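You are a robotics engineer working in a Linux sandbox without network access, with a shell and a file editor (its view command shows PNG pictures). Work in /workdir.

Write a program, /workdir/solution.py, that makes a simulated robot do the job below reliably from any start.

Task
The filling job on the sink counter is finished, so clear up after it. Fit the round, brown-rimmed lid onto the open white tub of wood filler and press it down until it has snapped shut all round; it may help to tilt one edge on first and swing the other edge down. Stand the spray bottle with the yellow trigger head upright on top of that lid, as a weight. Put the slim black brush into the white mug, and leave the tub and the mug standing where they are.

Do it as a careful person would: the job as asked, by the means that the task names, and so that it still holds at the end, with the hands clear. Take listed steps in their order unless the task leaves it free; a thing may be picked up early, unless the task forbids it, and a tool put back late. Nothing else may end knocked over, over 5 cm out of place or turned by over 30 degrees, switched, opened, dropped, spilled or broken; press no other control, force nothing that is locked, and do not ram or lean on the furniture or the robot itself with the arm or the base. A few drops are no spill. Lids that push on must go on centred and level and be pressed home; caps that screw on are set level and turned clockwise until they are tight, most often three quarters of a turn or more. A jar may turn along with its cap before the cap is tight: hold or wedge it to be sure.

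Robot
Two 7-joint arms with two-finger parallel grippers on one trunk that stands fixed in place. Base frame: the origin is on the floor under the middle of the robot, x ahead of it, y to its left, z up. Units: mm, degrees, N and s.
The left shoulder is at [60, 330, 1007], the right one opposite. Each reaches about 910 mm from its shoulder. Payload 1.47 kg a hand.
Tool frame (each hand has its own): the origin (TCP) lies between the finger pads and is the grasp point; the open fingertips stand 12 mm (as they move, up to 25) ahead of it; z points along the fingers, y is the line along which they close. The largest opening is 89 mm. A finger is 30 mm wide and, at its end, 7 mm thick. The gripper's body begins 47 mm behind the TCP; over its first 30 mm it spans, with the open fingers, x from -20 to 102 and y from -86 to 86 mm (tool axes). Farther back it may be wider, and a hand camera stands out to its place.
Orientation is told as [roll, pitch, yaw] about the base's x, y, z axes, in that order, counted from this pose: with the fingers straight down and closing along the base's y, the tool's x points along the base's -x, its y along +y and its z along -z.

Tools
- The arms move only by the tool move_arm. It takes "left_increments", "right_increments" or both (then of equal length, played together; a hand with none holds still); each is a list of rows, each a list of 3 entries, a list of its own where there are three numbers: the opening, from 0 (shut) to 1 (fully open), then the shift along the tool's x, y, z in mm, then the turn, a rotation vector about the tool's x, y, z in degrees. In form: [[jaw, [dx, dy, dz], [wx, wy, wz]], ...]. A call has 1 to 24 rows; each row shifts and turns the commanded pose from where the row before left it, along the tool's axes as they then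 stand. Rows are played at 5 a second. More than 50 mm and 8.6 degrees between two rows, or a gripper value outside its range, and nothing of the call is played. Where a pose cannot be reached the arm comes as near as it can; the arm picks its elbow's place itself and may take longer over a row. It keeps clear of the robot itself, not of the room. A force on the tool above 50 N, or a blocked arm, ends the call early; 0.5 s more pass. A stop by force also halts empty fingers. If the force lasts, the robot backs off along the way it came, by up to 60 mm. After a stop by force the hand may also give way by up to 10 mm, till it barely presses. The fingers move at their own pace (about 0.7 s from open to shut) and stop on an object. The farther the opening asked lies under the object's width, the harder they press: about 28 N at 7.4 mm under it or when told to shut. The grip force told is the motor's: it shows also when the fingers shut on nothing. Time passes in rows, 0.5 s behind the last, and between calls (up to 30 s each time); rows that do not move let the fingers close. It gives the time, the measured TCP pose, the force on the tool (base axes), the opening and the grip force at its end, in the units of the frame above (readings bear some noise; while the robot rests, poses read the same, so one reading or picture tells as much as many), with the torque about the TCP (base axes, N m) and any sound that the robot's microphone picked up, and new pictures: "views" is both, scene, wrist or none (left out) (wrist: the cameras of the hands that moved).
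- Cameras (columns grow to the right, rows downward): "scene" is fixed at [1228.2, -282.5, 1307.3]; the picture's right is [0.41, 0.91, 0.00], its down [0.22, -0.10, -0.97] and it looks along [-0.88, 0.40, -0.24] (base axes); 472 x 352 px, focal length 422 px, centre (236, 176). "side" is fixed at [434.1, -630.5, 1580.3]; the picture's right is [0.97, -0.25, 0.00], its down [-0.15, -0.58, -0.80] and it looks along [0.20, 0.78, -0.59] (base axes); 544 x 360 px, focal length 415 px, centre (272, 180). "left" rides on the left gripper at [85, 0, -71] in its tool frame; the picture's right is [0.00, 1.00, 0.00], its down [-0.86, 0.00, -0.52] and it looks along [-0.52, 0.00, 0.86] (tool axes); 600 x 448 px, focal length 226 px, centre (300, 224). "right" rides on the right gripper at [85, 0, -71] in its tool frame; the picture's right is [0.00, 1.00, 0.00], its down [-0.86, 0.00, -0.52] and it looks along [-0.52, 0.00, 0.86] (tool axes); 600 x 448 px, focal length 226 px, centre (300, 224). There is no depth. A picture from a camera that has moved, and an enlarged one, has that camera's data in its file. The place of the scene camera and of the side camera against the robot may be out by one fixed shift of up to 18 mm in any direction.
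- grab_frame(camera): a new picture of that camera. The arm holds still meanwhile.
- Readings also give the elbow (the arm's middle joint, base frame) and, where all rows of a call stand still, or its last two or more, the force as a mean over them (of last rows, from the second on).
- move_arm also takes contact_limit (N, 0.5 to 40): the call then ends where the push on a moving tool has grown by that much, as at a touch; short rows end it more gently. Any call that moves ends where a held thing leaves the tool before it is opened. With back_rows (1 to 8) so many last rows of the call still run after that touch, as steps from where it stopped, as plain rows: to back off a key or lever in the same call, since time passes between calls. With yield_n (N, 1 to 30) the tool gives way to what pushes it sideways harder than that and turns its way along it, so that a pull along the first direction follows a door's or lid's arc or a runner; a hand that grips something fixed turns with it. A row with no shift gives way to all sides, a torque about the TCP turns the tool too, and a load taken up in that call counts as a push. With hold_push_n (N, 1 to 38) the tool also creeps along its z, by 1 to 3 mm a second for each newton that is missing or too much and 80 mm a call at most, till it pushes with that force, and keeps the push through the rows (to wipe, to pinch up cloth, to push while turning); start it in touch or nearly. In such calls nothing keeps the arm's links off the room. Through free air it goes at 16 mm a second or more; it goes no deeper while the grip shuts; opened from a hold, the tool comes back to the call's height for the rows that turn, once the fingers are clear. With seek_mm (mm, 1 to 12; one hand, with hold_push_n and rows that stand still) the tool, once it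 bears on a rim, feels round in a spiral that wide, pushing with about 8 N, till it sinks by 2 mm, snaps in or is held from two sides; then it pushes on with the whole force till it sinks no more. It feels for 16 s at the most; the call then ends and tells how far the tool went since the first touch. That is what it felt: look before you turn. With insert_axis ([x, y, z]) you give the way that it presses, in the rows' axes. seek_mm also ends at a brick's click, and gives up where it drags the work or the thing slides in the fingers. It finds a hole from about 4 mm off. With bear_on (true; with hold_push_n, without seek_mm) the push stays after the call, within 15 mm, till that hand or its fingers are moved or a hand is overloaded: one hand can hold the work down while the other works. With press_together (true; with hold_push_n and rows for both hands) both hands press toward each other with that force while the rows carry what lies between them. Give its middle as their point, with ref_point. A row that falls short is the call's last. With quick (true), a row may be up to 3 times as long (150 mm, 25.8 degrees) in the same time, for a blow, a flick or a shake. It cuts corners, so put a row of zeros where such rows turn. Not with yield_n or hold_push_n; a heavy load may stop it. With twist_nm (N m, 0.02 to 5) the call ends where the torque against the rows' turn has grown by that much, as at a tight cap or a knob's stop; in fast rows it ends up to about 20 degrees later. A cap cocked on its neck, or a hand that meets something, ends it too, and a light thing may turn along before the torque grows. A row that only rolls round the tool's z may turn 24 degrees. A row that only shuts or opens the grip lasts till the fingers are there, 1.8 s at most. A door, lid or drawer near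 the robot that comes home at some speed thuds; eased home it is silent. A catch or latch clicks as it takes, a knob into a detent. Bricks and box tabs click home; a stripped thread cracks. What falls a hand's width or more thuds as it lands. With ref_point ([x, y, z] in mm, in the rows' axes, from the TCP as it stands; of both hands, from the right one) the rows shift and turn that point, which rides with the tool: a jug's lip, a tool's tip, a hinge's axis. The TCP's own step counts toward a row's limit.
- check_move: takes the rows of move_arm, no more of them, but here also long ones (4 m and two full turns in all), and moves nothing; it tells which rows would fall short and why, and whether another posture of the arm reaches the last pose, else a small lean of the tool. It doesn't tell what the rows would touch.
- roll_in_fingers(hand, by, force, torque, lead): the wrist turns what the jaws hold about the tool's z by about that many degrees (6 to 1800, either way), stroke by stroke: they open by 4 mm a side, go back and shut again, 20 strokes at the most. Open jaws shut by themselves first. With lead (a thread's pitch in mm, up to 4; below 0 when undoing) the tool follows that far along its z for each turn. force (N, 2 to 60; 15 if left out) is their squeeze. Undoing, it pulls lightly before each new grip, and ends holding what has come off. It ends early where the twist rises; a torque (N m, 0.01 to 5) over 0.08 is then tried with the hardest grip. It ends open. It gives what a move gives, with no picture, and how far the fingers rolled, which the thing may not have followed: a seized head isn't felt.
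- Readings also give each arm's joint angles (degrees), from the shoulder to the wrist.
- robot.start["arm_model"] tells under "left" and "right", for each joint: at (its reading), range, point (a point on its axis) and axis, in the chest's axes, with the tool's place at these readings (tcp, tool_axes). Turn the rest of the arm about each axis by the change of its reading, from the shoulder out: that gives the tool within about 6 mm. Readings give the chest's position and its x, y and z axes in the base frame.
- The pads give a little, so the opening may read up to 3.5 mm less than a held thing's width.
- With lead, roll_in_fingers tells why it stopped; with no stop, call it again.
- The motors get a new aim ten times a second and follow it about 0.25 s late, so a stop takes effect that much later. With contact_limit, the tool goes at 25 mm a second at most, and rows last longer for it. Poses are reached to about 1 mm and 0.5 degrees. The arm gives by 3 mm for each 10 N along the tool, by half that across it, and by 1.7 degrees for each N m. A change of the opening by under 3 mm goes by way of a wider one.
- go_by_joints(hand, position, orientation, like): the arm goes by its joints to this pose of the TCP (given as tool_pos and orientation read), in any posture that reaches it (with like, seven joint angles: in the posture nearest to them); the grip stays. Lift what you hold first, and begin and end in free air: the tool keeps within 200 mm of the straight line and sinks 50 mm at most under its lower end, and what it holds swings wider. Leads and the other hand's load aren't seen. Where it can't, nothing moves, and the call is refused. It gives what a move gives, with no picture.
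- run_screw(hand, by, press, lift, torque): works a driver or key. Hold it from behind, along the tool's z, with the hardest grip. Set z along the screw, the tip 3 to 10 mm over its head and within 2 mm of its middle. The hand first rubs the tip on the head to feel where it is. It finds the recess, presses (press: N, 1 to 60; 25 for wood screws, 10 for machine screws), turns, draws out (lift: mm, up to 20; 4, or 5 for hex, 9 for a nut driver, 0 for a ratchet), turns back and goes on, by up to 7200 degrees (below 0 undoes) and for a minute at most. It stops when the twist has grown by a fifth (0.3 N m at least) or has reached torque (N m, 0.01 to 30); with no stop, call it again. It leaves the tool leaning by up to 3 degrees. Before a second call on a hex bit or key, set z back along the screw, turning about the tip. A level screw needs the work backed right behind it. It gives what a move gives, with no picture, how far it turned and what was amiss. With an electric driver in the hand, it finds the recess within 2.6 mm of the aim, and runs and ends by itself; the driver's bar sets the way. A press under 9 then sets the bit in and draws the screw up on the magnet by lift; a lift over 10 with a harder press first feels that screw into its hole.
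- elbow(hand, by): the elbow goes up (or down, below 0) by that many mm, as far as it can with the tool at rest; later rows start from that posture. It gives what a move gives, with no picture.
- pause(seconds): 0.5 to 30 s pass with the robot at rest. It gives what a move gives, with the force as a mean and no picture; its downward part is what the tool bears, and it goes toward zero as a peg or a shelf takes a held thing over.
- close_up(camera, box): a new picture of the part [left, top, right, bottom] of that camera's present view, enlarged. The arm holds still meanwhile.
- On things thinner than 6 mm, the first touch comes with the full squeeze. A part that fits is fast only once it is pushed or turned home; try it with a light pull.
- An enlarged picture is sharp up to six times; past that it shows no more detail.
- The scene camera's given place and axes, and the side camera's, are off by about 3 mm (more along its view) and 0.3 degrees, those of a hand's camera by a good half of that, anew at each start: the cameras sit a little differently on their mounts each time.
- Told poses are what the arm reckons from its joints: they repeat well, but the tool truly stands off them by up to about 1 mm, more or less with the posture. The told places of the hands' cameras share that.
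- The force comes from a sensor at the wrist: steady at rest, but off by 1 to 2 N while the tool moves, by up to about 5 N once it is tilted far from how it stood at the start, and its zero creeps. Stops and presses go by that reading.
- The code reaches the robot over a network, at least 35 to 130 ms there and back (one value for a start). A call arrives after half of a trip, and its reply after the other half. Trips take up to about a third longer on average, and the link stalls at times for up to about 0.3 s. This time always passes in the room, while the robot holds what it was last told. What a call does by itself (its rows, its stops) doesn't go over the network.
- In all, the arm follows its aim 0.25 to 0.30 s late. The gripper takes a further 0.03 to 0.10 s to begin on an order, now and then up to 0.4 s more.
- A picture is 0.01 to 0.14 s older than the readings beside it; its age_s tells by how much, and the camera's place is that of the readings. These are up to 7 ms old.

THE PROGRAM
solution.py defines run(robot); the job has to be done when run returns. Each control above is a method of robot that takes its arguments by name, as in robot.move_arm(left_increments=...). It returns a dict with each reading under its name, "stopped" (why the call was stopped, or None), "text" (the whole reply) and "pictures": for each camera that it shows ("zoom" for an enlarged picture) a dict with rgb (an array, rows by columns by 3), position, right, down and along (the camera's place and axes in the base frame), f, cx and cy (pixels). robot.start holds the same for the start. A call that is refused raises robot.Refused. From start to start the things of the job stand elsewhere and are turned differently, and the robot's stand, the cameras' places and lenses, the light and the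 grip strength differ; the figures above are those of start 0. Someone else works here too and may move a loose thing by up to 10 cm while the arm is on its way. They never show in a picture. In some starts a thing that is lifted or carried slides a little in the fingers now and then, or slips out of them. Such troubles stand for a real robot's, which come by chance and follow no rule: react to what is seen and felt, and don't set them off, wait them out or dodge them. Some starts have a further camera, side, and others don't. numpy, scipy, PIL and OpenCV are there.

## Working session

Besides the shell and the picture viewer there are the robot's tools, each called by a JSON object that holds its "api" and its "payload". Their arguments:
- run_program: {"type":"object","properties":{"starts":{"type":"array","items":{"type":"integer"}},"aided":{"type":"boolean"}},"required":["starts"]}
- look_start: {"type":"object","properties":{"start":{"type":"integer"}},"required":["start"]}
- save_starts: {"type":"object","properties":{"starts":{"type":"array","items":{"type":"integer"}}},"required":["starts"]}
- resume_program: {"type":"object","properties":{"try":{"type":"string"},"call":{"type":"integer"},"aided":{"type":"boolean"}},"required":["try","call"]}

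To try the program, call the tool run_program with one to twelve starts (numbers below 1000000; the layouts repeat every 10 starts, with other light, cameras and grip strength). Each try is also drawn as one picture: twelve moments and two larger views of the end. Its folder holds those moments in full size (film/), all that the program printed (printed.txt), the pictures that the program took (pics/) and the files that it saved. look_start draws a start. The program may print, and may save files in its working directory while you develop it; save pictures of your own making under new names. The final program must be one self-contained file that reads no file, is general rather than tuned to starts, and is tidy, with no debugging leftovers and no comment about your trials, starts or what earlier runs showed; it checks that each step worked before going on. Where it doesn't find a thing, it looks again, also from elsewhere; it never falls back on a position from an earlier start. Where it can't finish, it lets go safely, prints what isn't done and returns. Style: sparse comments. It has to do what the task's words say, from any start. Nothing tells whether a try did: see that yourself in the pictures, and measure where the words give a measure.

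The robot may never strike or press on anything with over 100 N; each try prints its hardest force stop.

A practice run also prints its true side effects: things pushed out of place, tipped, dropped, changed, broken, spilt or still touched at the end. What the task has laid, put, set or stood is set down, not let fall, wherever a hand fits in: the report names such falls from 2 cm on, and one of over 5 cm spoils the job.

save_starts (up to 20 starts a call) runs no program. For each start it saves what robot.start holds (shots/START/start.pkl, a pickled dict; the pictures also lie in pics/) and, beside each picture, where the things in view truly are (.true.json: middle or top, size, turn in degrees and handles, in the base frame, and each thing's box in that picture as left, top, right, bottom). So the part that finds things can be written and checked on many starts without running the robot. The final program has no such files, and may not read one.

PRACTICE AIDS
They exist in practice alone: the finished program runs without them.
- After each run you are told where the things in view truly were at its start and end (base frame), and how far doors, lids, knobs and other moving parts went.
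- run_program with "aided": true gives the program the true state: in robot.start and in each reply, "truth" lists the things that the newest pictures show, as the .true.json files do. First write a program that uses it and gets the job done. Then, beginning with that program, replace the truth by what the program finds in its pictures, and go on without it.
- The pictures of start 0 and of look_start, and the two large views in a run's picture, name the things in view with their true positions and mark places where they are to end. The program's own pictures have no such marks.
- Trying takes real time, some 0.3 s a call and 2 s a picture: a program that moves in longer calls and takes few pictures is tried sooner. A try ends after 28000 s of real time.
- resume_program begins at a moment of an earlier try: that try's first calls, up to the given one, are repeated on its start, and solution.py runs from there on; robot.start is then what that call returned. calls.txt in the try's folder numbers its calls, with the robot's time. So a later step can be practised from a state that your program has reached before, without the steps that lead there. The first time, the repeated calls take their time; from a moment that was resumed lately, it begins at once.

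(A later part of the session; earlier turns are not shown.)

```bash
cd /workdir && cat src/c_vision.py src/c_zcounter.py
```

```text
# ---------------------------------------------------------------- vision

# Weights of log brightness, redness and yellowness.
TINTS = {"dark": (-0.7, 0, 0), "brown": (-0.3, 0.9, 0.4), "tan": (0, 1.0, 1.0), "yellow": (0, 0.3, 0.7),
         "blue": (-0.6, 0, -0.4), "light": (1.0, 0, 0)}


class View:
    """A picture with its camera; doubt is how far that camera may stand from where it is told to."""

    def __init__(self, picture, camera=None, doubt=2.0):
        self.camera, self.doubt = camera, doubt
        self.eye = np.asarray(picture["position"], float)
        self.axes = np.array([picture["right"], picture["down"], picture["along"]], float)
        self.f, self.centre = picture["f"], np.array([picture["cx"], picture["cy"]], float)
        self.rgb, self.size = picture["rgb"], np.array(picture["rgb"].shape[1::-1])
        self.nearest = np.full(self.rgb.shape[:2], 1e4, np.float32)
        self.fields = {}

    def image(self):
        red, green, blue = np.moveaxis(np.log(self.rgb.astype(np.float32) + 6), -1, 0)
        return np.dstack([(red + green + blue) / 3, red - green, green - blue])

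    def pixels(self, points):
        seen = (points - self.eye) @ self.axes.T
        depth = seen[..., 2:]
        return np.where(depth > 10, seen[..., :2] / np.maximum(depth, 10) * self.f + self.centre, -1e4)

    def scale(self, point):
        """Pixels a millimetre."""
        return self.f / max(10.0, (point - self.eye) @ self.axes[2])

    def hide(self, solids):
        """Note where these convex solids cover the picture, and how near they are."""
        for solid in sorted(solids, key=lambda solid: -np.linalg.norm(solid - self.eye, axis=1).min()):
            seen = (solid - self.eye) @ self.axes.T
            if (seen[:, 2] > 10).mean() > 0.5:
                pixels = np.clip(seen[:, :2] / np.maximum(seen[:, 2:], 5) * self.f + self.centre, -2e4, 2e4)
                cv2.fillConvexPoly(self.nearest, cv2.convexHull(pixels.astype(np.int32)), np.linalg.norm(seen, axis=1).min())

    def field(self, tint, blur):
        """The tint's step across each pixel, along columns and rows, and how near what hides that pixel is."""
        blur = max(0.8, 1.25 ** round(math.log(blur, 1.25)))
        if (tint, blur) not in self.fields:
            smooth = cv2.GaussianBlur(self.image @ np.float32(TINTS[tint]), (0, 0), min(blur, 25))
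            steps = [cv2.Sobel(smooth, -1, *order, scale=0.31 * math.hypot(blur, 0.8)) for order in ((1, 0), (0, 1))]
            self.fields[tint, blur] = np.dstack(steps + [self.nearest])
        return self.fields[tint, blur]

    def plan(self, middle, reach, cell):
        """The brightness of the level plane through middle as seen from above, and where it is in view."""
        steps = np.arange(-round(reach / cell), round(reach / cell) + 1) * cell
        places = middle + np.stack([*np.meshgrid(steps, steps, indexing="ij"), np.zeros((len(steps),) * 2)], -1)
        smooth = cv2.GaussianBlur(self.image[..., 0], (0, 0), max(0.4, 0.45 * cell * self.scale(middle)))
        found = look_up(np.dstack([smooth, self.nearest]), self.pixels(places))
        return found[..., 0], found[..., 1] > np.linalg.norm(places - self.eye, axis=2)


def look_up(image, pixels):
    return cv2.remap(image, (pixels - 0.5).astype(np.float32), None, cv2.INTER_LINEAR, borderValue=0)


# An outline is a list of edges as they show from an eye, all in the thing's own axes. An edge is (points along it,
# a point on the side where the tint is stronger, the tint, how far it lies from the points away from that side).

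def arc(eye, radius, height, first, last, step=15):
    """Points on a level circle, between these bearings counted from the eye's."""
    angles = np.radians(azimuth(eye) + np.linspace(first, last, round((last - first) / step) + 1))
    return np.stack([radius * np.cos(angles), radius * np.sin(angles), np.full(len(angles), height)], 1)


def flanks(eye, radius, low, high, tint, count, top_radius=None):
    """The two sides of an upright cylinder or cone."""
    graze = math.degrees(math.acos(min(0.99, radius / length(eye[:2]))))
    ends = zip(*(arc(eye, r, h, -graze, graze, 2 * graze) for r, h in ((radius, low), (top_radius or radius, high))))
    return [(np.linspace(a, b, count), UP * (low + high) / 2, tint, 0) for a, b in ends]


def lid_outline(eye):
    middle, near, far = UP * LID_H / 2, (-67, 67), (105, 255)
    edges = [(arc(eye, LID_R - 0.2, LID_H - 0.5, *(far if eye[2] > LID_H else near)), middle, "brown", 0),
             (arc(eye, LID_R, 0.7, *(near if eye[2] > 0 else far)), middle, "brown", 0)]
    if eye[2] > LID_H + 0.2 * length(eye[:2]):
        label = arc(eye, LABEL_R, LABEL_H, 0, 345)
        edges.append((label, label * [1.1, 1.1, 1], "brown", 0))
    return edges + flanks(eye, LID_R, 2, LID_H - 2.5, "brown", 2)


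def wall_outline(eye):
    """The tub's white sides and the brown band round its foot."""
    bottom, top = arc(eye, *BAND[0], -66, 66, 11), arc(eye, *BAND[1], -66, 66, 22)
    return [(bottom, bottom + UP, "brown", 0), (top, top - UP, "brown", 0)] + flanks(eye, 52.2, 50, 74, "light", 4, 53.6)


def tub_outline(eye):
    def within(points, radius, height):
        crossing = points + (eye - points) * ((height - points[:, 2]) / (eye[2] - points[:, 2]))[:, None]
        return points[np.hypot(crossing[:, 0], crossing[:, 1]) < radius - 1.5]

    edges = wall_outline(eye) + flanks(eye, TUB_R, TUB_H - 6, TUB_H - 2, "light", 2)
    if eye[2] > TUB_H + 5:
        filler, lip = within(arc(eye, *FILLER, 5, 355, 10), *LIP), within(arc(eye, *LIP, -85, 85, 10), *FILLER)
        edges += [(points, points * [0.9, 0.9, 1], "tan", 0) for points in (filler, lip) if len(points) > 1]
    return edges


def shut_outline(eye):
    """The lid on the tub, from the lid's foot."""
    drop = UP * (SHUT_H - LID_H)
    return lid_outline(eye) + [(points - drop, side - drop, *rest) for points, side, *rest in wall_outline(eye + drop)]


def mug_outline(eye):
    rim = arc(eye, *MUG_RIM, 0, 348, 12)
    return [(rim, rim * [grow, grow, 1], "blue", 1.7) for grow in (0.9, 1.1)]


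def bottle_outline(eye):
    """The yellow head, whose trigger points along x, and the black collar under it."""
    corners = np.array([[x, y, h] for x, h in HEAD for y in (-11, 11)])
    ray = unit(UP * 270 - eye)
    plane = tool_axes(ray, UP + [0.01, 0, 0])[:, :2]
    flat = (corners - eye) @ plane / ((corners - eye) @ ray)[:, None]
    hull = corners[cv2.convexHull(flat.astype(np.float32), returnPoints=False)[:, 0]]
    edges = [(np.linspace(a, b, 2 + round(length((b - a) @ plane) / 7) + 1)[1:-1], UP * 270, "yellow", 0)
             for a, b in zip(hull, np.roll(hull, 1, 0)) if length((b - a) @ plane) > 11]
    radius, low, high = COLLAR
    foot = arc(eye, radius, low, -60, 60, 20)
    return edges + [(foot, foot + UP, "dark", 0)] + flanks(eye, radius, low + 3, high - 3, "dark", 4)


def brush_outline(eye):
    """The brush lies along x with its head forward and its bristles to the right."""
    end, neck, edges = BRUSH_L / 2, BRUSH_L / 2 - BRUSH_HEAD, []
    along, aside = np.eye(3)[:2]
    for side, last in ((1, end - 4), (-1, neck - 8)):
        shaft = np.linspace(5 - end, last, round((last + end) / 9))[:, None] * along
        edges.append((shaft, shaft - aside * side, "dark", BRUSH_R - 0.3))
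    tips = np.linspace([neck + 5, -BRISTLES, 0], [end - 5, -BRISTLES, 0], 5)
    edges.append((tips, tips + aside, "dark", 1.0))
    for x, first, last, inward in ((-end, 2, -2, 1), (end, 2, -13, -1), (neck, -8, -14, 1)):
        points = np.linspace([x, first, 0], [x, last, 0], 3)
        edges.append((points, points + along * inward, "dark", 3 * abs(unit(eye)[0])))
    return edges


class Probes:
    """Points on an outline in one view, with the way across it in the picture."""

    def __init__(self, view, outline, pose):
        self.view, (origin, axes) = view, pose
        local, normals, self.tints, offsets = [], [], [], []
        for points, side, tint, offset in outline((view.eye - origin) @ axes):
            pixels = view.pixels(origin + points @ axes.T)
            normal = np.gradient(pixels, axis=0)[:, ::-1] * [1, -1]
            normal /= np.linalg.norm(normal, axis=1, keepdims=True) + 1e-9
            normal *= np.sign(np.sum(normal * (view.pixels(origin + side @ axes.T) - pixels), 1))[:, None]
            local, normals = local + [points], normals + [normal]
            self.tints, offsets = self.tints + [tint] * len(points), offsets + [offset] * len(points)
        self.local, self.normals, self.offsets = np.vstack(local), np.vstack(normals), np.array(offsets, float)
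        self.points = origin + self.local @ axes.T
        middle = self.points.mean(0)
        self.scale, self.range = view.scale(middle), length(middle - view.eye)

    def read(self, pixels, blur):
        """At rows of pixels, one for each probe: the step across the outline, the whole step, and whether in view."""
        found = np.empty(pixels.shape[:2] + (3,), np.float32)
        for tint in set(self.tints):
            chosen = np.array(self.tints) == tint
            found[:, chosen] = look_up(self.view.field(tint, blur), pixels[:, chosen])
        across = found[..., 0] * self.normals[:, 0] + found[..., 1] * self.normals[:, 1]
        return across, np.hypot(found[..., 0], found[..., 1]), found[..., 2] > self.range

    def place(self, points, blur):
        """Where the edges show at this blur; those of a thin line spread with it."""
        spread = np.where(self.offsets > 1.5, np.maximum(self.offsets * self.scale, 1.1 * blur), self.offsets * self.scale)
        return self.view.pixels(points) - self.normals * spread[:, None]

    def score(self, shifts, cell):
        """For each shift of the thing, how well the probes agree in sum, and how many are in view."""
        blur = max(0.8, 0.55 * cell * self.scale)
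        across, whole, seen = self.read(self.place(shifts[:, None] + self.points, blur), blur)
        agree = across * np.abs(across) / ((whole + 0.1) * (whole + 1e-3))
        return (agree * seen).sum(1) / len(self.local), seen.mean(1)

    def measure(self, reach):
        """How many pixels off each probe the nearest fitting edge is, how clear it is, and which are in view."""
        reach = max(2.0, reach * self.scale)
        blur, steps = max(0.8, min(reach / 4, 0.5 * self.scale + reach / 10)), np.linspace(-reach, reach, 21)
        across, whole, seen = self.read(self.place(self.points, blur) + steps[:, None, None] * self.normals, blur)
        worth = np.maximum(across, 0) ** 3 / (whole ** 2 + 1e-6) * (1 - 0.6 * (steps[:, None] / reach) ** 2)
        best, each = worth[1:-1].argmax(0) + 1, np.arange(len(self.local))
        before, peak, after = (across[best + k, each] for k in (-1, 0, 1))
        bend = np.minimum(before + after - 2 * peak, -1e-6)
        off = steps[best] + np.clip((before - after) / (2 * bend), -1.5, 1.5) * (steps[1] - steps[0])
        clear = np.clip(worth[best, each] / 0.15 - 0.2, 0, 1) * (peak > 0.9 * np.maximum(before, after))
        return off, clear * seen.all(0), seen.all(0)


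def search(views, outline, middle, reach, turns=(0,), cell=4.0, allowed=None):
    """The likeliest places on the level plane round middle: (score, place, turn, each view's shift), best first."""
    tile = 33
    count = max(1, round(2 * reach / cell / tile))
    tile = math.ceil(2 * reach / cell / count)
    steps = (np.arange(count * tile) - (count * tile - 1) / 2) * cell
    places = middle + np.stack([*np.meshgrid(steps, steps, indexing="ij"), np.zeros((len(steps),) * 2)], -1)
    wanted = np.ones(places.shape[:2], bool) if allowed is None else allowed(places)
    sums, seen = np.zeros((2, len(views), len(turns)) + places.shape[:2], np.float32)
    for i, j in itertools.product(range(0, len(steps), tile), repeat=2):
        part = np.s_[i:i + tile, j:j + tile]
        centre = places[part].mean((0, 1))
        for v, view in enumerate(views if wanted[part].any() else []):
            if np.all(np.abs(view.pixels(centre) - view.size / 2) < view.size / 2 + (tile * cell + 100) * view.scale(centre)):
                for t, degrees in enumerate(turns):
                    found = Probes(view, outline, (centre, turn(UP, degrees))).score((places[part] - centre).reshape(-1, 3), cell)
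                    sums[v, t][part], seen[v, t][part] = (a.reshape(tile, tile) for a in found)
    slack = [round(1.5 * view.doubt / cell + 0.2) for view in views]
    merit = sums - 0.25 * seen
    total = sum(ndimage.maximum_filter(merit[v], (1, 2 * k + 1, 2 * k + 1)) * 0.8 + merit[v] * 0.2 for v, k in enumerate(slack))
    total = np.where(wanted, total, -9)
    peaks = []
    for _ in range(3):
        t, i, j = np.unravel_index(total.argmax(), total.shape)
        if total[t, i, j] <= 0:
            break
        shifts = []
        for v, k in enumerate(slack):
            part = np.s_[max(i - k, 0):i + k + 1, max(j - k, 0):j + k + 1]
            near = places[part].reshape(-1, 3) - places[i, j]
            shifts.append(near[(merit[v, t][part].ravel() - 0.002 * np.linalg.norm(near, axis=1)).argmax()])
        peaks.append((total[t, i, j], places[i, j], turns[t], np.array(shifts)))
        total[:, np.linalg.norm(places - places[i, j], axis=2) < 25] = -9
    return peaks


def fit(views, parts, start, doubts, shifts, reaches=(6, 4, 2.5, 1.5, 1.5)):
    """Fit outlines to the edges in all views at once, each view with a shift of its own.

    parts(x) gives the outlines with their poses. Gives x, the shifts, and for each view and outline the shares of the
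    probes that are in view and that lie on an edge.
    """
    n = len(start)
    x = np.concatenate([start, np.ravel(shifts)]).astype(float)
    prior = np.concatenate([start, np.zeros(3 * len(views))])
    stiffness = np.concatenate([doubts, np.repeat([view.doubt for view in views], 3)]) ** -2.0
    for reach in reaches:
        normal, pull, shares = np.diag(stiffness), stiffness * (prior - x), []
        nudged = [parts(x[:n] + 0.01 * step) for step in np.eye(n)]
        for v, view in enumerate(views):
            own = slice(n + 3 * v, n + 3 * v + 3)
            for k, (outline, (origin, axes)) in enumerate(parts(x[:n])):
                probes = Probes(view, outline, (origin + x[own], axes))
                off, clear, seen = probes.measure(reach)
                base = view.pixels(probes.points)
                slope = np.stack([np.sum((view.pixels(probes.points + step * 0.01) - base) * probes.normals, 1) / 0.01
                                  for step in np.eye(3)], 1)
                rows = np.zeros((len(off), len(x)))
                rows[:, own] = slope
                for i, moved in enumerate(nudged):
                    motion = moved[k][1][0] - origin + probes.local @ (moved[k][1][1] - axes).T
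                    rows[:, i] = np.sum(slope * motion, 1) / 0.01
                noise = math.hypot(0.6, 0.4 * probes.scale)
                weight = clear / (noise ** 2 * (1 + (off / max(1.0, 0.4 * reach * probes.scale)) ** 2)) * 25 / len(off)
                normal += rows.T @ (rows * weight[:, None])
                pull += rows.T @ (weight * off)
                shares.append((seen.mean(), np.mean(clear * (np.abs(off) < 1.7 * noise))))
        x += np.linalg.solve(normal, pull)
    return x[:n], x[n:].reshape(-1, 3), np.reshape(shares, (len(views), -1, 2))


def counter_lines():
    """Points on the counter's edges, the way across in which they get lighter, and their weights."""
    lines = [(Counter.EDGE * 10, Counter.EDGE * (Counter.EDGE_LENGTH - 10), Counter.INWARD, 1.0),
             (at((Counter.SINK_U + 4, 50), 0), at((Counter.SINK_U + 4, 560), 0), heading(0), 0.8),
             (at((Counter.SINK_U - 3, 50), 0), at((Counter.SINK_U - 3, 560), 0), heading(180), 0.5),
             (at((110, Counter.SINK_V + 2), 0), at((400, Counter.SINK_V + 2), 0), heading(90), 0.5)]
    points, normals = [], []
    for a, b, normal, weight in lines:
        n = round(length(b - a) / 12)
        points.append(np.linspace(a, b, n))
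        normals.append(np.tile(normal * weight, (n, 1)))
    return np.vstack(points)[:, :2], np.vstack(normals)[:, :2]


def slope_map(views, middle, reach, cell, blur):
    """Mean over the views of the clipped brightness slope on the plane."""
    total, count = 0.0, 0.5
    for view in views:
        values, seen, _ = view.plan(middle, reach, cell)
        slope = np.dstack(np.gradient(cv2.GaussianBlur(values[..., 0], (0, 0), blur / cell))) * blur / cell
        slope /= np.linalg.norm(slope, axis=2, keepdims=True) + 0.06
        seen = cv2.erode(seen, np.ones((7, 7)))[..., None]
        total, count = total + slope * seen, count + seen
    return total / np.sqrt(count)


def find_counter(views, middle, things):
    """Search for the counter's edges in the plane through middle, such that it bears the things."""
    points, normals = counter_lines()
    cell, reach = 5.0, 900.0
    slopes = slope_map(views, middle, reach, cell, 5.0)
    n, span = round(reach / cell), 130
    steps = np.arange(-span, span + 1) * cell
    corners = middle + np.stack([*np.meshgrid(steps, steps, indexing="ij"), np.zeros((len(steps),) * 2)], -1)
    slopes = np.pad(slopes, ((span, span), (span, span), (0, 0))).astype(np.float32)
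    best = (-np.inf, None)
    for degrees in np.arange(-180, 180, 1.0):
        probe = Counter(np.zeros(3), degrees)
        allowed = probe.inset(-corners) < -150
        if not allowed.any():
            continue
        for thing in things:
            allowed &= probe.margin(thing - corners) > -10
        if not allowed.any():
            continue
        rows, columns = np.nonzero(allowed)
        spin = probe.axes[:2, :2]
        shifts = np.round(points @ spin.T / cell).astype(int) + n
        found = slopes[rows[:, None] + shifts[:, 0], columns[:, None] + shifts[:, 1]]
        scores = np.einsum("ijk,jk->i", found, normals @ spin.T)
        i = scores.argmax()
        if scores[i] > best[0]:
            best = (scores[i], Counter(corners[rows[i], columns[i]], degrees))
    return best[1], best[0] / len(points)


def fit_counter(views, counter):
    """Refine the counter's place on sharper edges."""
    points, normals = counter_lines()
    middle, reach, cell = counter.corner + counter.axes @ [0, 280, 0], 520.0, 1.5
    pivot = np.array([-80.0, 200.0])
    for blur, span in ((4.0, 8.0), (2.0, 3.0)):
        slopes = slope_map(views, middle, reach, cell, blur)

        def moved(x):
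            spin = turn(UP, counter.degrees + x[2] / 5)
            return Counter(counter.corner + (counter.axes - spin) @ at(pivot, 0) + at(x, 0), counter.degrees + x[2] / 5)

        def misfit(x):
            trial = moved(x)
            spin = trial.axes[:2, :2]
            index = ((points @ spin.T + (trial.corner - middle)[:2]) / cell + round(reach / cell)).T
            found = np.stack([ndimage.map_coordinates(slopes[..., k], index, order=1) for k in (0, 1)], 1)
            return -np.sum(found * (normals @ spin.T)) / len(points)

        start = min(itertools.product(np.linspace(-span, span, 5), repeat=3), key=lambda x: misfit(np.array(x)))
        simplex = np.array(start) + np.vstack([np.zeros(3), np.eye(3) * 1.5])
        fit = optimize.minimize(misfit, start, method="Nelder-Mead", options={"initial_simplex": simplex, "xatol": 0.1})
        counter = moved(fit.x)
    return counter, -fit.fun
```

```bash
cd /workdir && cat src/d_motion.py
```

```text
# ---------------------------------------------------------------- motion

class Stop:
    """A pose on a way, with the opening, the load and the things it may touch on the way to it."""

    def __init__(self, pos, rot, opening, touch=(), load=None):
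        self.pose, self.opening, self.touch, self.load = (pos, rot), opening, tuple(touch), load


class Load:
    """A held thing, as points in the tool frame."""

    def __init__(self, name, points, pose):
        self.name, self.points = name, (points - pose[0]) @ pose[1]


class Way:
    """One way to do a step: its stops, a cost, and whatever the step wants to keep with it."""

    def __init__(self, arm, stops, cost=0.0, **notes):
        self.arm, self.stops, self.cost, self.posture = arm, stops, cost, None
        self.__dict__.update(notes)


class Arm:
    def __init__(self, robot, room, hand):
        self.robot, self.room, self.hand = robot, room, hand
        self.chain = Chain(robot.start, hand)
        self.other = self.load = self.held_width = None
        self.random, self.snaps = np.random.default_rng(0), 0
        self.read(robot.start)
        self.aim, self.asked = (self.pos, self.rot), min(self.opening, MAX_OPENING)

    def read(self, reply):
        self.reply = reply
        self.snaps += "snap" in reply["text"].partition("heard:")[2]
        self.pos = np.array(reply[self.hand + "_tool_pos"], float)
        self.rot = Rotation.from_euler("xyz", reply[self.hand + "_orientation"], degrees=True).as_matrix() @ TOOL_DOWN
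        self.force = np.array(reply[self.hand + "_ft_force"], float)
        self.moment = np.array(reply[self.hand + "_moment"], float) * 1000
        self.opening = reply[self.hand + "_opening"]
        self.posture = np.radians(reply[self.hand + "_joint angles"])
        return reply

    # Clearance

    def bulk(self):
        """Balls that cover this arm, its hand and its load as they stand."""
        centres = self.chain.balls(self.posture[None])[0][0]
        extra = np.array([[0, 0, -115], [0, 0, -65], [0, 0, 0], [92, 0, -78]])
        radii = [70, 60 + 0.35 * self.opening, 28 + 0.4 * self.opening, 32]
        if self.load:
            extra = np.vstack([extra, self.load.points[::3]])
            radii += [20] * len(self.load.points[::3])
        return np.vstack([centres, self.pos + extra @ self.rot.T]), np.concatenate([Chain.RADII, radii])

    def solids(self):
        """Convex sets of points that cover the arm and its hand."""
        ball = unit(box_points((-1, -1, -1), (1, 1, 1), 1))
        balls = [centre + ball * radius for centre, radius in zip(self.chain.balls(self.posture[None])[0][0], Chain.RADII)]
        links = [np.vstack(balls[i:i + 2]) for i in (0, 1, 2, 3, 4, 5, 6, 8, 9)]
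        return links + [self.pos + part @ self.rot.T for part in hand_solids(self.opening)]

    def other_distance(self, points):
        centres, radii = self.other.bulk()
        flat = points.reshape(-1, 3)
        squares = (flat ** 2).sum(1)[:, None] - 2 * flat @ centres.T + (centres ** 2).sum(1)
        return (np.sqrt(np.maximum(squares, 0)) - radii).min(1).reshape(points.shape[:-1]) - 10

    def hand_clearance(self, pos, rot, opening, touch=(), load=None):
        held = (load.name,) if load else ()
        body, fingers = hand_points(round(opening))
        parts = [(body, held), (fingers, touch + held)] + ([(load.points, touch + held)] if load else [])
        least = np.full(len(pos), np.inf)
        for points, skip in parts:
            placed = pos[:, None] + points @ rot.transpose(0, 2, 1)
            least = np.minimum(least, self.room.distance(placed, skip).min(1))
            least = np.minimum(least, self.other_distance(placed[:, ::3]).min(1))
        return least

    def link_clearance(self, q, load=None):
        centres, tcp, tool = self.chain.balls(q)
        outer, radii = centres[:, 3:], Chain.RADII[3:]
        skip = (load.name,) if load else ()
        least = (np.minimum(self.room.distance(outer, skip), self.other_distance(outer)) - radii).min(1)
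        hand = tcp[:, None] + np.array([[0, 0, -250], [0, 0, -100], [0, 0, -10], [92, 0, -78]]) @ tool.transpose(0, 2, 1)
        gaps = np.linalg.norm(hand[:, :, None] - centres[:, None, :4], axis=3) - Chain.RADII[:4]
        least = np.minimum(least, (gaps - np.array([60, 70, 50, 35])[:, None]).min((1, 2)))
        fold = np.linalg.norm(hand[:, 1:, None] - centres[:, None, 4:6], axis=3) - Chain.RADII[4:6]
        return np.minimum(least, (fold - np.array([62, 50, 35])[:, None]).min((1, 2)))

    def clearance(self, q):
        """Room around the whole arm as it is now equipped, in these postures."""
        tcp, tool = self.chain.forward(q)[:2]
        return np.minimum(self.link_clearance(q, self.load) + 15,
                          self.hand_clearance(tcp, tool, max(self.asked, self.opening), (), self.load))

    # Planning

    def trace(self, stops):
        """The poses along the stops, and the hand's least clearance on them."""
        poses, least = [], np.inf
        for before, stop in zip([None] + stops, stops):
            part = between(before.pose, stop.pose, 30, 10) if before else [stop.pose]
            pos, rot = (np.array(column) for column in zip(*part))
            least = min(least, self.hand_clearance(pos, rot, stop.opening, stop.touch, stop.load).min())
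            poses += part
        return poses, least

    def rate(self, ways, from_here):
        """Give each way its best first posture and a worth; -inf where the arm cannot follow it."""
        seeds = self.posture[None] if from_here else np.vstack([self.posture, self.chain.seeds(self.random, 11)])
        owner = np.repeat(np.arange(len(ways)), len(seeds))
        longest = max(len(way.poses) for way in ways)
        padded = [way.poses + way.poses[-1:] * (longest - len(way.poses)) for way in ways]
        pos = np.array([[pose[0] for pose in poses] for poses in padded])
        rot = np.array([[pose[1] for pose in poses] for poses in padded])
        q, fine = self.chain.solve(np.tile(seeds, (len(ways), 1)), pos[owner, 0], rot[owner, 0], 30)
        first, room, slack = q, np.full(len(q), 40.0), np.full(len(q), 25.0)
        held = next((stop.load for stop in ways[0].stops if stop.load), None)
        for i in range(longest):
            q, first, owner, room, slack = (a[fine] for a in (q, first, owner, room, slack))
            if not len(q):
                break
            before = q
            q, fine = self.chain.solve(q, pos[owner, i], rot[owner, i], 5)
            room, slack = np.minimum(room, self.link_clearance(q, held)), np.minimum(slack, self.chain.slack(q))
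            fine &= (room > 0) & (slack > 2) & (np.abs(q - before).max(1) < 0.6)
        for way in ways:
            way.worth = -np.inf
        for i in np.nonzero(fine[:len(q)])[0]:
            way = ways[owner[i]]
            worth = way.merit + 0.5 * room[i] + 0.8 * slack[i] - 1.5 * length(first[i] - self.posture)
            if worth > way.worth:
                way.worth, way.posture = worth, first[i]

    def route(self, goal):
        """Postures to pass on a free way to the goal, or None."""
        start = self.posture
        near = np.minimum(self.clearance(np.array([start, goal])) - 3, 30)

        def free(path):
            q = np.vstack([np.linspace(a, b, math.ceil(np.abs(b - a).max() / 0.06) + 1) for a, b in zip(path, path[1:])])
            need = np.minimum(near[0] + 40 * np.abs(q - start).max(1), near[1] + 40 * np.abs(q - goal).max(1))
            need = np.minimum(need, 30)
            return all((self.clearance(q[part]) >= need[part]).all() for part in (slice(None, None, 6), slice(None)))

        def backed(q):
            tcp, tool = self.chain.forward(np.tile(q, (24, 1)))[:2]
            shift = self.random.uniform(0, 1, (24, 3)) * [160, 220, 150]
            home = unit(at(self.chain.shoulder - tcp[0], 0))
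            tcp = tcp - tool[:, :, 2] * shift[:, :1] + UP * shift[:, 1:2] + home * shift[:, 2:]
            moved, fine = self.chain.solve(np.tile(q, (24, 1)), tcp, tool, 12)
            return [p for p in moved[fine] if free([q, p])] + [q]

        if free([start, goal]):
            return [goal]
        outs, ins = backed(start), backed(goal)
        for spread in (0.0, 0.3, 0.6, 1.0):
            paths = []
            for _ in range(60):
                a, b = outs[self.random.integers(len(outs))], ins[self.random.integers(len(ins))]
                via = np.clip((a + b) / 2 + self.random.normal(0, spread, 7), self.chain.low + 0.1, self.chain.high - 0.1)
                paths.append([start, a, via, b, goal] if spread else [start, a, b, goal])
            for path in sorted(paths, key=lambda path: np.linalg.norm(np.diff(path, axis=0), axis=1).sum()):
                if free(path):
                    return path[1:]
        return None

    # Acting

    def travel(self, path, pose):
        """Go through the postures, in hops short enough to keep to the planned way, and end at the pose."""
        hops = []
        for a, b in zip([self.posture] + path, path):
            hops += list(np.linspace(a, b, math.ceil(np.abs(b - a).max() / 0.9) + 1)[1:])
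        for hop in hops:
            pos, rot = (part[0] for part in self.chain.forward(hop[None])[:2])
            try:
                reply = self.read(self.robot.go_by_joints(hand=self.hand, position=pos.tolist(),
                                                          orientation=orientation(rot), like=np.degrees(hop).tolist()))
            except self.robot.Refused:
                tcp, tool = self.chain.forward(np.linspace(self.posture, hop, 8)[1:])[:2]
                self.move(*zip(tcp, tool))
                continue
            self.aim = (pos, rot)
            self.check_hold()
            if reply["stopped"] or length(self.pos - pos) > 5:
                self.aim = (self.pos, self.rot)
                raise Failed(f"the {self.hand} arm was stopped on its way")
        if length(self.aim[0] - pose[0]) > 0.7 or angle_between(self.aim[1], pose[1]) > 0.3:
            self.move(pose)

    def play(self, poses, step, degrees, **options):
        """Send the hand along the poses; tells whether it went all the way."""
        way = []
        for pose in poses:
            way += between(way[-1] if way else self.aim, pose, step, degrees)
        for i in range(0, len(way), 24):
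            part = [self.aim] + way[i:i + 24]
            rows = [[self.asked / MAX_OPENING, (a[1].T @ (b[0] - a[0])).tolist(),
                     Rotation.from_matrix(a[1].T @ b[1]).as_rotvec(degrees=True).tolist()] for a, b in zip(part, part[1:])]
            reply = self.read(self.robot.move_arm(**{self.hand + "_increments": rows}, **options))
            self.check_hold()
            if reply["stopped"] or "out of reach" in reply["text"] or length(self.pos - part[-1][0]) > 40:
                self.aim = (self.pos, self.rot)
                return False
            self.aim = part[-1]
        return True

    def move(self, *poses, step=30, degrees=7):
        if not self.play(poses, step, degrees):
            raise Failed(f"the {self.hand} hand did not get there ({self.reply['stopped'] or 'out of reach'})")

    def shift(self, by, step=30):
        self.move((self.aim[0] + by, self.aim[1]), step=step)

    def feel(self, by, limit=2.0, step=1.5):
        """Shift until something is met; tells whether it was."""
        start, rot = self.aim
        if self.play([(start + by, rot)], step, 5, contact_limit=limit):
            return False
        if not self.reply["stopped"]:
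            raise Failed(f"the {self.hand} hand is at the end of its reach")
        self.aim = (start + unit(by) * (unit(by) @ (self.pos - start)), rot)
        return True

    def grip(self, opening):
        self.asked = float(opening)
        self.play([self.aim], 1, 1)
        return self.opening

    def take(self, load, least, most, way_back):
        """Shut the fingers on a thing of about this width; way_back has the stops for putting it back."""
        before = self.asked
        if not least < self.grip(0) < most:
            self.grip(before)
            self.shift(-self.aim[1][:, 2] * 45, step=10)
            raise Failed(f"the fingers did not close on the {load.name}")
        load.way_back, load.home = way_back, self.room.things[load.name]
        self.load, self.held_width = load, self.opening

    def check_hold(self):
        if self.load and self.opening < self.held_width * 0.4:
            name, self.load, self.aim = self.load.name, None, (self.pos, self.rot)
            self.play([(self.pos + UP * 25 - self.rot[:, 2] * 25, self.rot)], 12, 5)
            raise Failed(f"the {name} slipped out of the fingers")

    def release(self, opening):
        self.load = None
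        self.grip(opening)

    def weigh(self):
        """The steady force and moment on the tool, in its own axes."""
        self.read(self.robot.pause(seconds=0.6))
        self.check_hold()
        return np.array([self.force, self.moment]) @ self.rot


def best_ways(ways, need=6.0, from_here=False):
    """The ways that are free and within reach, best first."""
    for way in ways:
        way.poses, clearance = way.arm.trace(way.stops)
        way.merit = min(clearance, 25) * 1.5 - way.cost if clearance >= need else -np.inf
    ways = sorted((way for way in ways if way.merit > -np.inf), key=lambda way: -way.merit)
    good = []
    for i in range(0, len(ways), 60):
        for arm in {way.arm.hand: way.arm for way in ways[i:i + 60]}.values():
            arm.rate([way for way in ways[i:i + 60] if way.arm is arm], from_here)
        good += [way for way in ways[i:i + 60] if way.worth > -np.inf]
        if len(good) > 5 and max(way.worth for way in good) > ways[i:i + 60][-1].merit + 28:
            break
    return sorted(good, key=lambda way: -way.worth)


def begin(ways, what, need=6.0, least=-np.inf):
    """Take the best way that can be got to, and go to its first stop."""
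    for way in [way for way in best_ways(ways, need)[:8] if way.worth > least]:
        arm, first = way.arm, way.stops[0]
        asked, arm.asked = arm.asked, arm.asked if arm.load else max(arm.asked, first.opening)
        path = arm.route(way.posture)
        arm.asked = asked
        if path:
            if not arm.load and abs(arm.asked - first.opening) > 1:
                arm.grip(first.opening)
            arm.travel(path, first.pose)
            return way
    raise Failed(f"no free way to {what}")
```

```bash
cd /workdir && cat src/e_ways.py src/f_eyes.py
```

```text
# ---------------------------------------------------------------- ways to do the steps

LID_INSET = 20.0  # how far the lid's middle stays on the counter while its rim overhangs
PINCH = np.array([0.0, 0.0, LID_R + 25 - 11])  # the lid's middle in the hand that pinches its rim
HOVER = 55.0  # the lid's height over the tub while the two are lined up
NECK_H, NECK_WIDTH, NECK_AHEAD = 184.0, 49.0, 10.0
BRUSH_GAP = 26.0


def facing(arm, point):
    """The level direction from the arm's shoulder to the point."""
    return unit(at(point - arm.chain.shoulder, 0))


def tip_offset(rot, opening=0.0):
    """From a spot on a level surface to the TCP, when the fingertips stand on it."""
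    reach = tip_reach(opening)
    corners = np.array([[x, y * (opening / 2 + 7), reach] for x in (-15, 15) for y in (-1, 1)]) @ rot.T
    return -corners[corners[:, 2] < corners[:, 2].min() + 2].mean(0) * [1, 1, 0] - UP * corners[:, 2].min()


def camera_pose(eye, target, roll=0.0):
    """The tool pose that puts its camera at eye, with the target in the free part of the picture."""
    along = unit(target - eye)
    right = turn(along, roll) @ unit(np.cross(UP, along))
    along = turn(right, -12) @ along
    rot = np.array([right, np.cross(along, right), along]).T @ CAMERA_AXES
    rot = Rotation.from_matrix(rot).as_matrix()
    return eye - rot @ CAMERA_PLACE, rot


def fingertip_ways(arms, spots, touch, lift=45.0):
    """Ways to come down on the first spot with shut fingers and pass over the others."""
    ways = []
    for arm, lean, yaw in itertools.product(arms, (0, 15, 30), range(-90, 91, 30)):
        out = facing(arm, spots[0])
        rot = turn(np.cross(UP, out), -lean) @ turn(UP, azimuth(out) + yaw) @ TOOL_DOWN
        offset = tip_offset(rot)
        stops = [Stop(spots[0] + offset + UP * lift, rot, 0)] + [Stop(spot + offset, rot, 0, touch) for spot in spots]
        stops.append(Stop(spots[-1] + offset + UP * lift, rot, 0, touch))
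        ways.append(Way(arm, stops, 0.3 * lean + 0.03 * abs(yaw), offset=offset))
    return ways


def hooked_pose(tub, rot, middle, droop, tilt, over, high):
    """The hand's pose with the lid tilted and its far edge at the tub's far rim.

    middle is where the lid's middle would be in the tool frame without its droop about the pinched rim.
    """
    ahead, across = rot[:, 2], np.cross(UP, rot[:, 2])
    rim = tub + ahead * (TUB_R + over) + UP * (TUB_H + high) - turn(across, tilt) @ ahead * (TUB_R + LID_R)
    tipped = turn(across, max(tilt - droop, 0))
    return rim - tipped @ (rot @ middle - ahead * LID_R), tipped @ rot


def lid_ways(arms, room, lid, swings=(0, -25, 25)):
    """Ways to pinch the overhanging rim of a lid at this place and hook it on the tub."""
    counter, tub, ways = room.counter, room.things["tub"], []
    for arm, side, slant, swing in itertools.product(arms, (-1, 1), range(-36, 37, 9), swings):
        ahead = turn(UP, slant) @ counter.inward
        rot = tool_axes(ahead, np.cross(UP, ahead) * side)
        pos = lid + UP * (LID_H / 2 + 0.5) - rot @ PINCH
        load = Load("lid", np.vstack([ring(lid, LID_R), ring(lid + UP * LID_H, LID_R)]), (pos, rot))
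        end = turn(UP, swing) @ rot
        above = hooked_pose(tub, end, PINCH, 0, 0, 0, HOVER)
        stops = [Stop(pos - ahead * 45, rot, 30, ["lid"]), Stop(pos, rot, 30, ["lid"]),
                 Stop(pos + UP * 25, rot, 10, ["counter"], load),
                 Stop(at(pos + counter.inward * 25, above[0][2]), rot, 10, (), load), Stop(*above, 10, (), load),
                 Stop(*hooked_pose(tub, end, PINCH, 0, 20, 12, 0), 10, ["tub"], load),
                 Stop(*hooked_pose(tub, end, PINCH, 0, 10, -45, 10), 17, ["tub", "lid"])]
        ways.append(Way(arm, stops, 0.15 * abs(slant) + 0.1 * abs(swing)))
    return ways


def nudge_ways(arms, lid, out):
    """Ways to push the lid's rim in from the side out, with the flank of the shut fingers."""
    ways = []
    for arm, lean, roll, side in itertools.product(arms, (0, 15, 30, 45), range(-30, 31, 15), (1, -1)):
        rot = turn(out, roll) @ turn(np.cross(UP, out), -lean) @ tool_axes(-UP, out * side)
        pos = lid + UP * 4 + out * (LID_R + lean / 15) + rot @ [15 * side, 0, -15]
        stops = [Stop(pos + out * 12 + UP * 45, rot, 0), Stop(pos + out * 12, rot, 0, ["lid", "tub"]),
                 Stop(pos - out * 7, rot, 0, ["lid", "tub"])]
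        ways.append(Way(arm, stops, 0.5 * lean + 0.1 * abs(roll)))
    return ways


def bottle_ways(arms, room, goal):
    """Ways to take the bottle by its neck and stand it on the goal."""
    foot, ways = room.things["bottle"], []
    points = np.vstack([ring(foot + UP * h, BOTTLE_R, 8) for h in (0, 75, 150, 260)])
    off_wall = -room.counter.axes[:, 1] * 15
    for arm, slant, dip, swing in itertools.product(arms, range(-60, 61, 15), (0, 15), range(-60, 61, 20)):
        level = turn(UP, slant) @ facing(arm, foot)
        ahead = turn(np.cross(UP, level), dip) @ level
        rot = tool_axes(ahead, UP)
        pos = foot + UP * NECK_H - ahead * NECK_AHEAD
        load = Load("bottle", points, (pos, rot))
        spin = turn(UP, azimuth(facing(arm, goal)) + swing - azimuth(level))
        end, high = goal + spin @ (pos - foot), max(goal[2] - foot[2], 0) + 25
        stops = [Stop(pos - level * 85, rot, 76), Stop(pos, rot, 76, ["bottle"]),
                 Stop(pos + UP * 15 + off_wall, rot, 48, ["counter", "wall", "lid", "tub"], load),
                 Stop(pos + UP * high + off_wall, rot, 48, (), load),
                 Stop(end + UP * 25, spin @ rot, 48, (), load), Stop(end, spin @ rot, 48, ["lid", "tub"], load),
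                 Stop(end - spin @ level * 85, spin @ rot, 76, ["bottle"])]
        ways.append(Way(arm, stops, 0.1 * dip + 0.06 * angle_between(spin, np.eye(3))))
    return ways


def brush_grip(room, end, grip, lean, roll, side):
    """The pose that pinches the brush no farther than grip mm from the end that goes in first."""
    axis = room.brush_axis * end
    rot = turn(axis, roll) @ turn(np.cross(UP, axis), -lean) @ tool_axes(-UP, axis * side)
    spot = at(room.things["brush"] + axis * (BRUSH_L / 2 - grip + 10 * math.tan(math.radians(lean))), room.counter.top + 1)
    corner = np.array([-15 * side, 0, tip_reach(BRUSH_GAP)])
    return spot + UP * (BRUSH_GAP / 2 + 7) * abs(rot[2, 1]) - rot @ corner, rot


def brush_load(room, end, pose):
    """The brush in the hand; its first point is the end that goes in first."""
    return Load("brush", room.things["brush"] + np.linspace(0.5, -0.5, 7)[:, None] * room.brush_axis * end * BRUSH_L, pose)


def brush_pick_ways(arms, room):
    """Ways to pinch the brush; the head is to go into the mug first where it can."""
    ways = []
    grips = ((1, 136, 0), (1, 118, 4), (-1, BRUSH_L - BRUSH_HEAD - 4, 15))
    for arm, (end, grip, cost), lean, roll, side in itertools.product(arms, grips, range(0, 61, 15), (-6, 0, 6), (1, -1)):
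        pos, rot = brush_grip(room, end, grip, lean, roll, side)
        load = brush_load(room, end, (pos, rot))
        back = unit(UP - rot[:, 2])
        stops = [Stop(pos + back * 55, rot, BRUSH_GAP), Stop(pos, rot, BRUSH_GAP, ["brush", "counter"]),
                 Stop(pos + back * 25, rot, 10, ["counter"], load), Stop(pos + back * 70, rot, 10, (), load)]
        cost += 0.15 * abs(lean - 15) + 2 * abs(roll)
        ways.append(Way(arm, stops, cost, grip=(end, grip, lean, roll, side), load=load))
    return ways


def brush_drop_ways(arm, mug, load):
    """Ways to lower the held brush aslant until its end is on the mug's floor."""
    tip, axis, ways = load.points[0], unit(load.points[0] - load.points[-1]), []
    for bearing, roll in itertools.product(range(0, 360, 30), range(0, 360, 45)):
        level = heading(bearing)
        slanted = turn(np.cross(UP, level), 66) @ level
        rot = tool_axes(slanted, turn(slanted, roll) @ -level) @ tool_axes(axis, UP).T
        if rot[2, 2] > 0.1 or rot[:, 2] @ facing(arm, mug) < -0.3:
            continue
        pos = mug + level * 14 + UP * 7 - rot @ tip
        stops = [Stop(pos + UP * (MUG_H + 25) - level * 20, rot, 10, (), load), Stop(pos, rot, 10, ["mug", "counter"], load),
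                 Stop(pos - rot[:, 2] * 45 + UP * 15, rot, 22, ["mug", "brush"])]
        ways.append(Way(arm, stops, 0.04 * min(roll, 360 - roll)))
    return ways


def watch_ways(arm, target, distances=(150, 220, 290), heights=(380, 450)):
    """Places near the arm's shoulder from which its camera sees the target."""
    out, ways = facing(arm, target), []
    aside = np.cross(UP, out) * (1 if arm.hand == "left" else -1)
    for reach, wide, high in itertools.product(distances, (-140, -70, 0, 70), heights):
        eye = at(arm.chain.shoulder + out * reach + aside * wide, target[2] + high)
        ways.append(Way(arm, [Stop(*camera_pose(eye, target), arm.asked)], -0.08 * wide + 0.02 * reach))
    return ways


def glance_ways(arm, bearing):
    """Ways to turn the hand about where it is, so that its camera looks down along the bearing."""
    eye, ways = arm.pos + arm.rot @ CAMERA_PLACE, []
    for short, roll, rise in itertools.product((0, 0.25, 0.5), (0, -20, 20), (0, 50)):
        place = at(eye, max(eye[2], arm.chain.shoulder[2] + 320 + rise))
        pose = camera_pose(place, place + heading(bearing * (1 - short)) - UP * 0.85, roll)
        ways.append(Way(arm, [Stop(arm.pos, arm.rot, arm.asked), Stop(*pose, arm.asked)], 60 * short + 0.3 * abs(roll)))
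    return ways


class Eyes:
    """Takes the pictures and keeps the room's things where they are seen."""

    def __init__(self, robot, room, arms):
        self.robot, self.room = robot, room
        self.arms = {arm.hand: arm for arm in arms}
        self.first = robot.start["pictures"]
        self.mounts = {}
        for hand, arm in self.arms.items():
            picture = self.first[hand]
            axes = np.array([picture["right"], picture["down"], picture["along"]])
            self.mounts[hand] = ((picture["position"] - arm.pos) @ arm.rot, axes @ arm.rot)

    def lens(self, camera):
        """The camera as it stands now, with its first picture."""
        picture = dict(self.first[camera])
        if camera in self.arms:
            arm, (place, axes) = self.arms[camera], self.mounts[camera]
            picture["position"] = arm.pos + arm.rot @ place
            picture["right"], picture["down"], picture["along"] = axes @ arm.rot.T
        return picture

    def zoom(self, camera, points):
        """A picture enlarged on the points, or None if they are out of view."""
        view = View(self.lens(camera), False)
        pixels = view.pixels(points)
        if np.all((pixels > 0) & (pixels < view.size), 1).mean() < 0.4:
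            return None
        low, high = np.clip(pixels.min(0), 0, view.size), np.clip(pixels.max(0), 0, view.size)
        half = view.size / 2 * np.clip(((high - low) / view.size).max(), 1 / 5, 1)
        middle = np.clip((low + high) / 2, half, view.size - half)
        box = np.round(np.concatenate([middle - half, middle + half])).astype(int).tolist()
        return self.robot.close_up(camera=camera, box=box)
```

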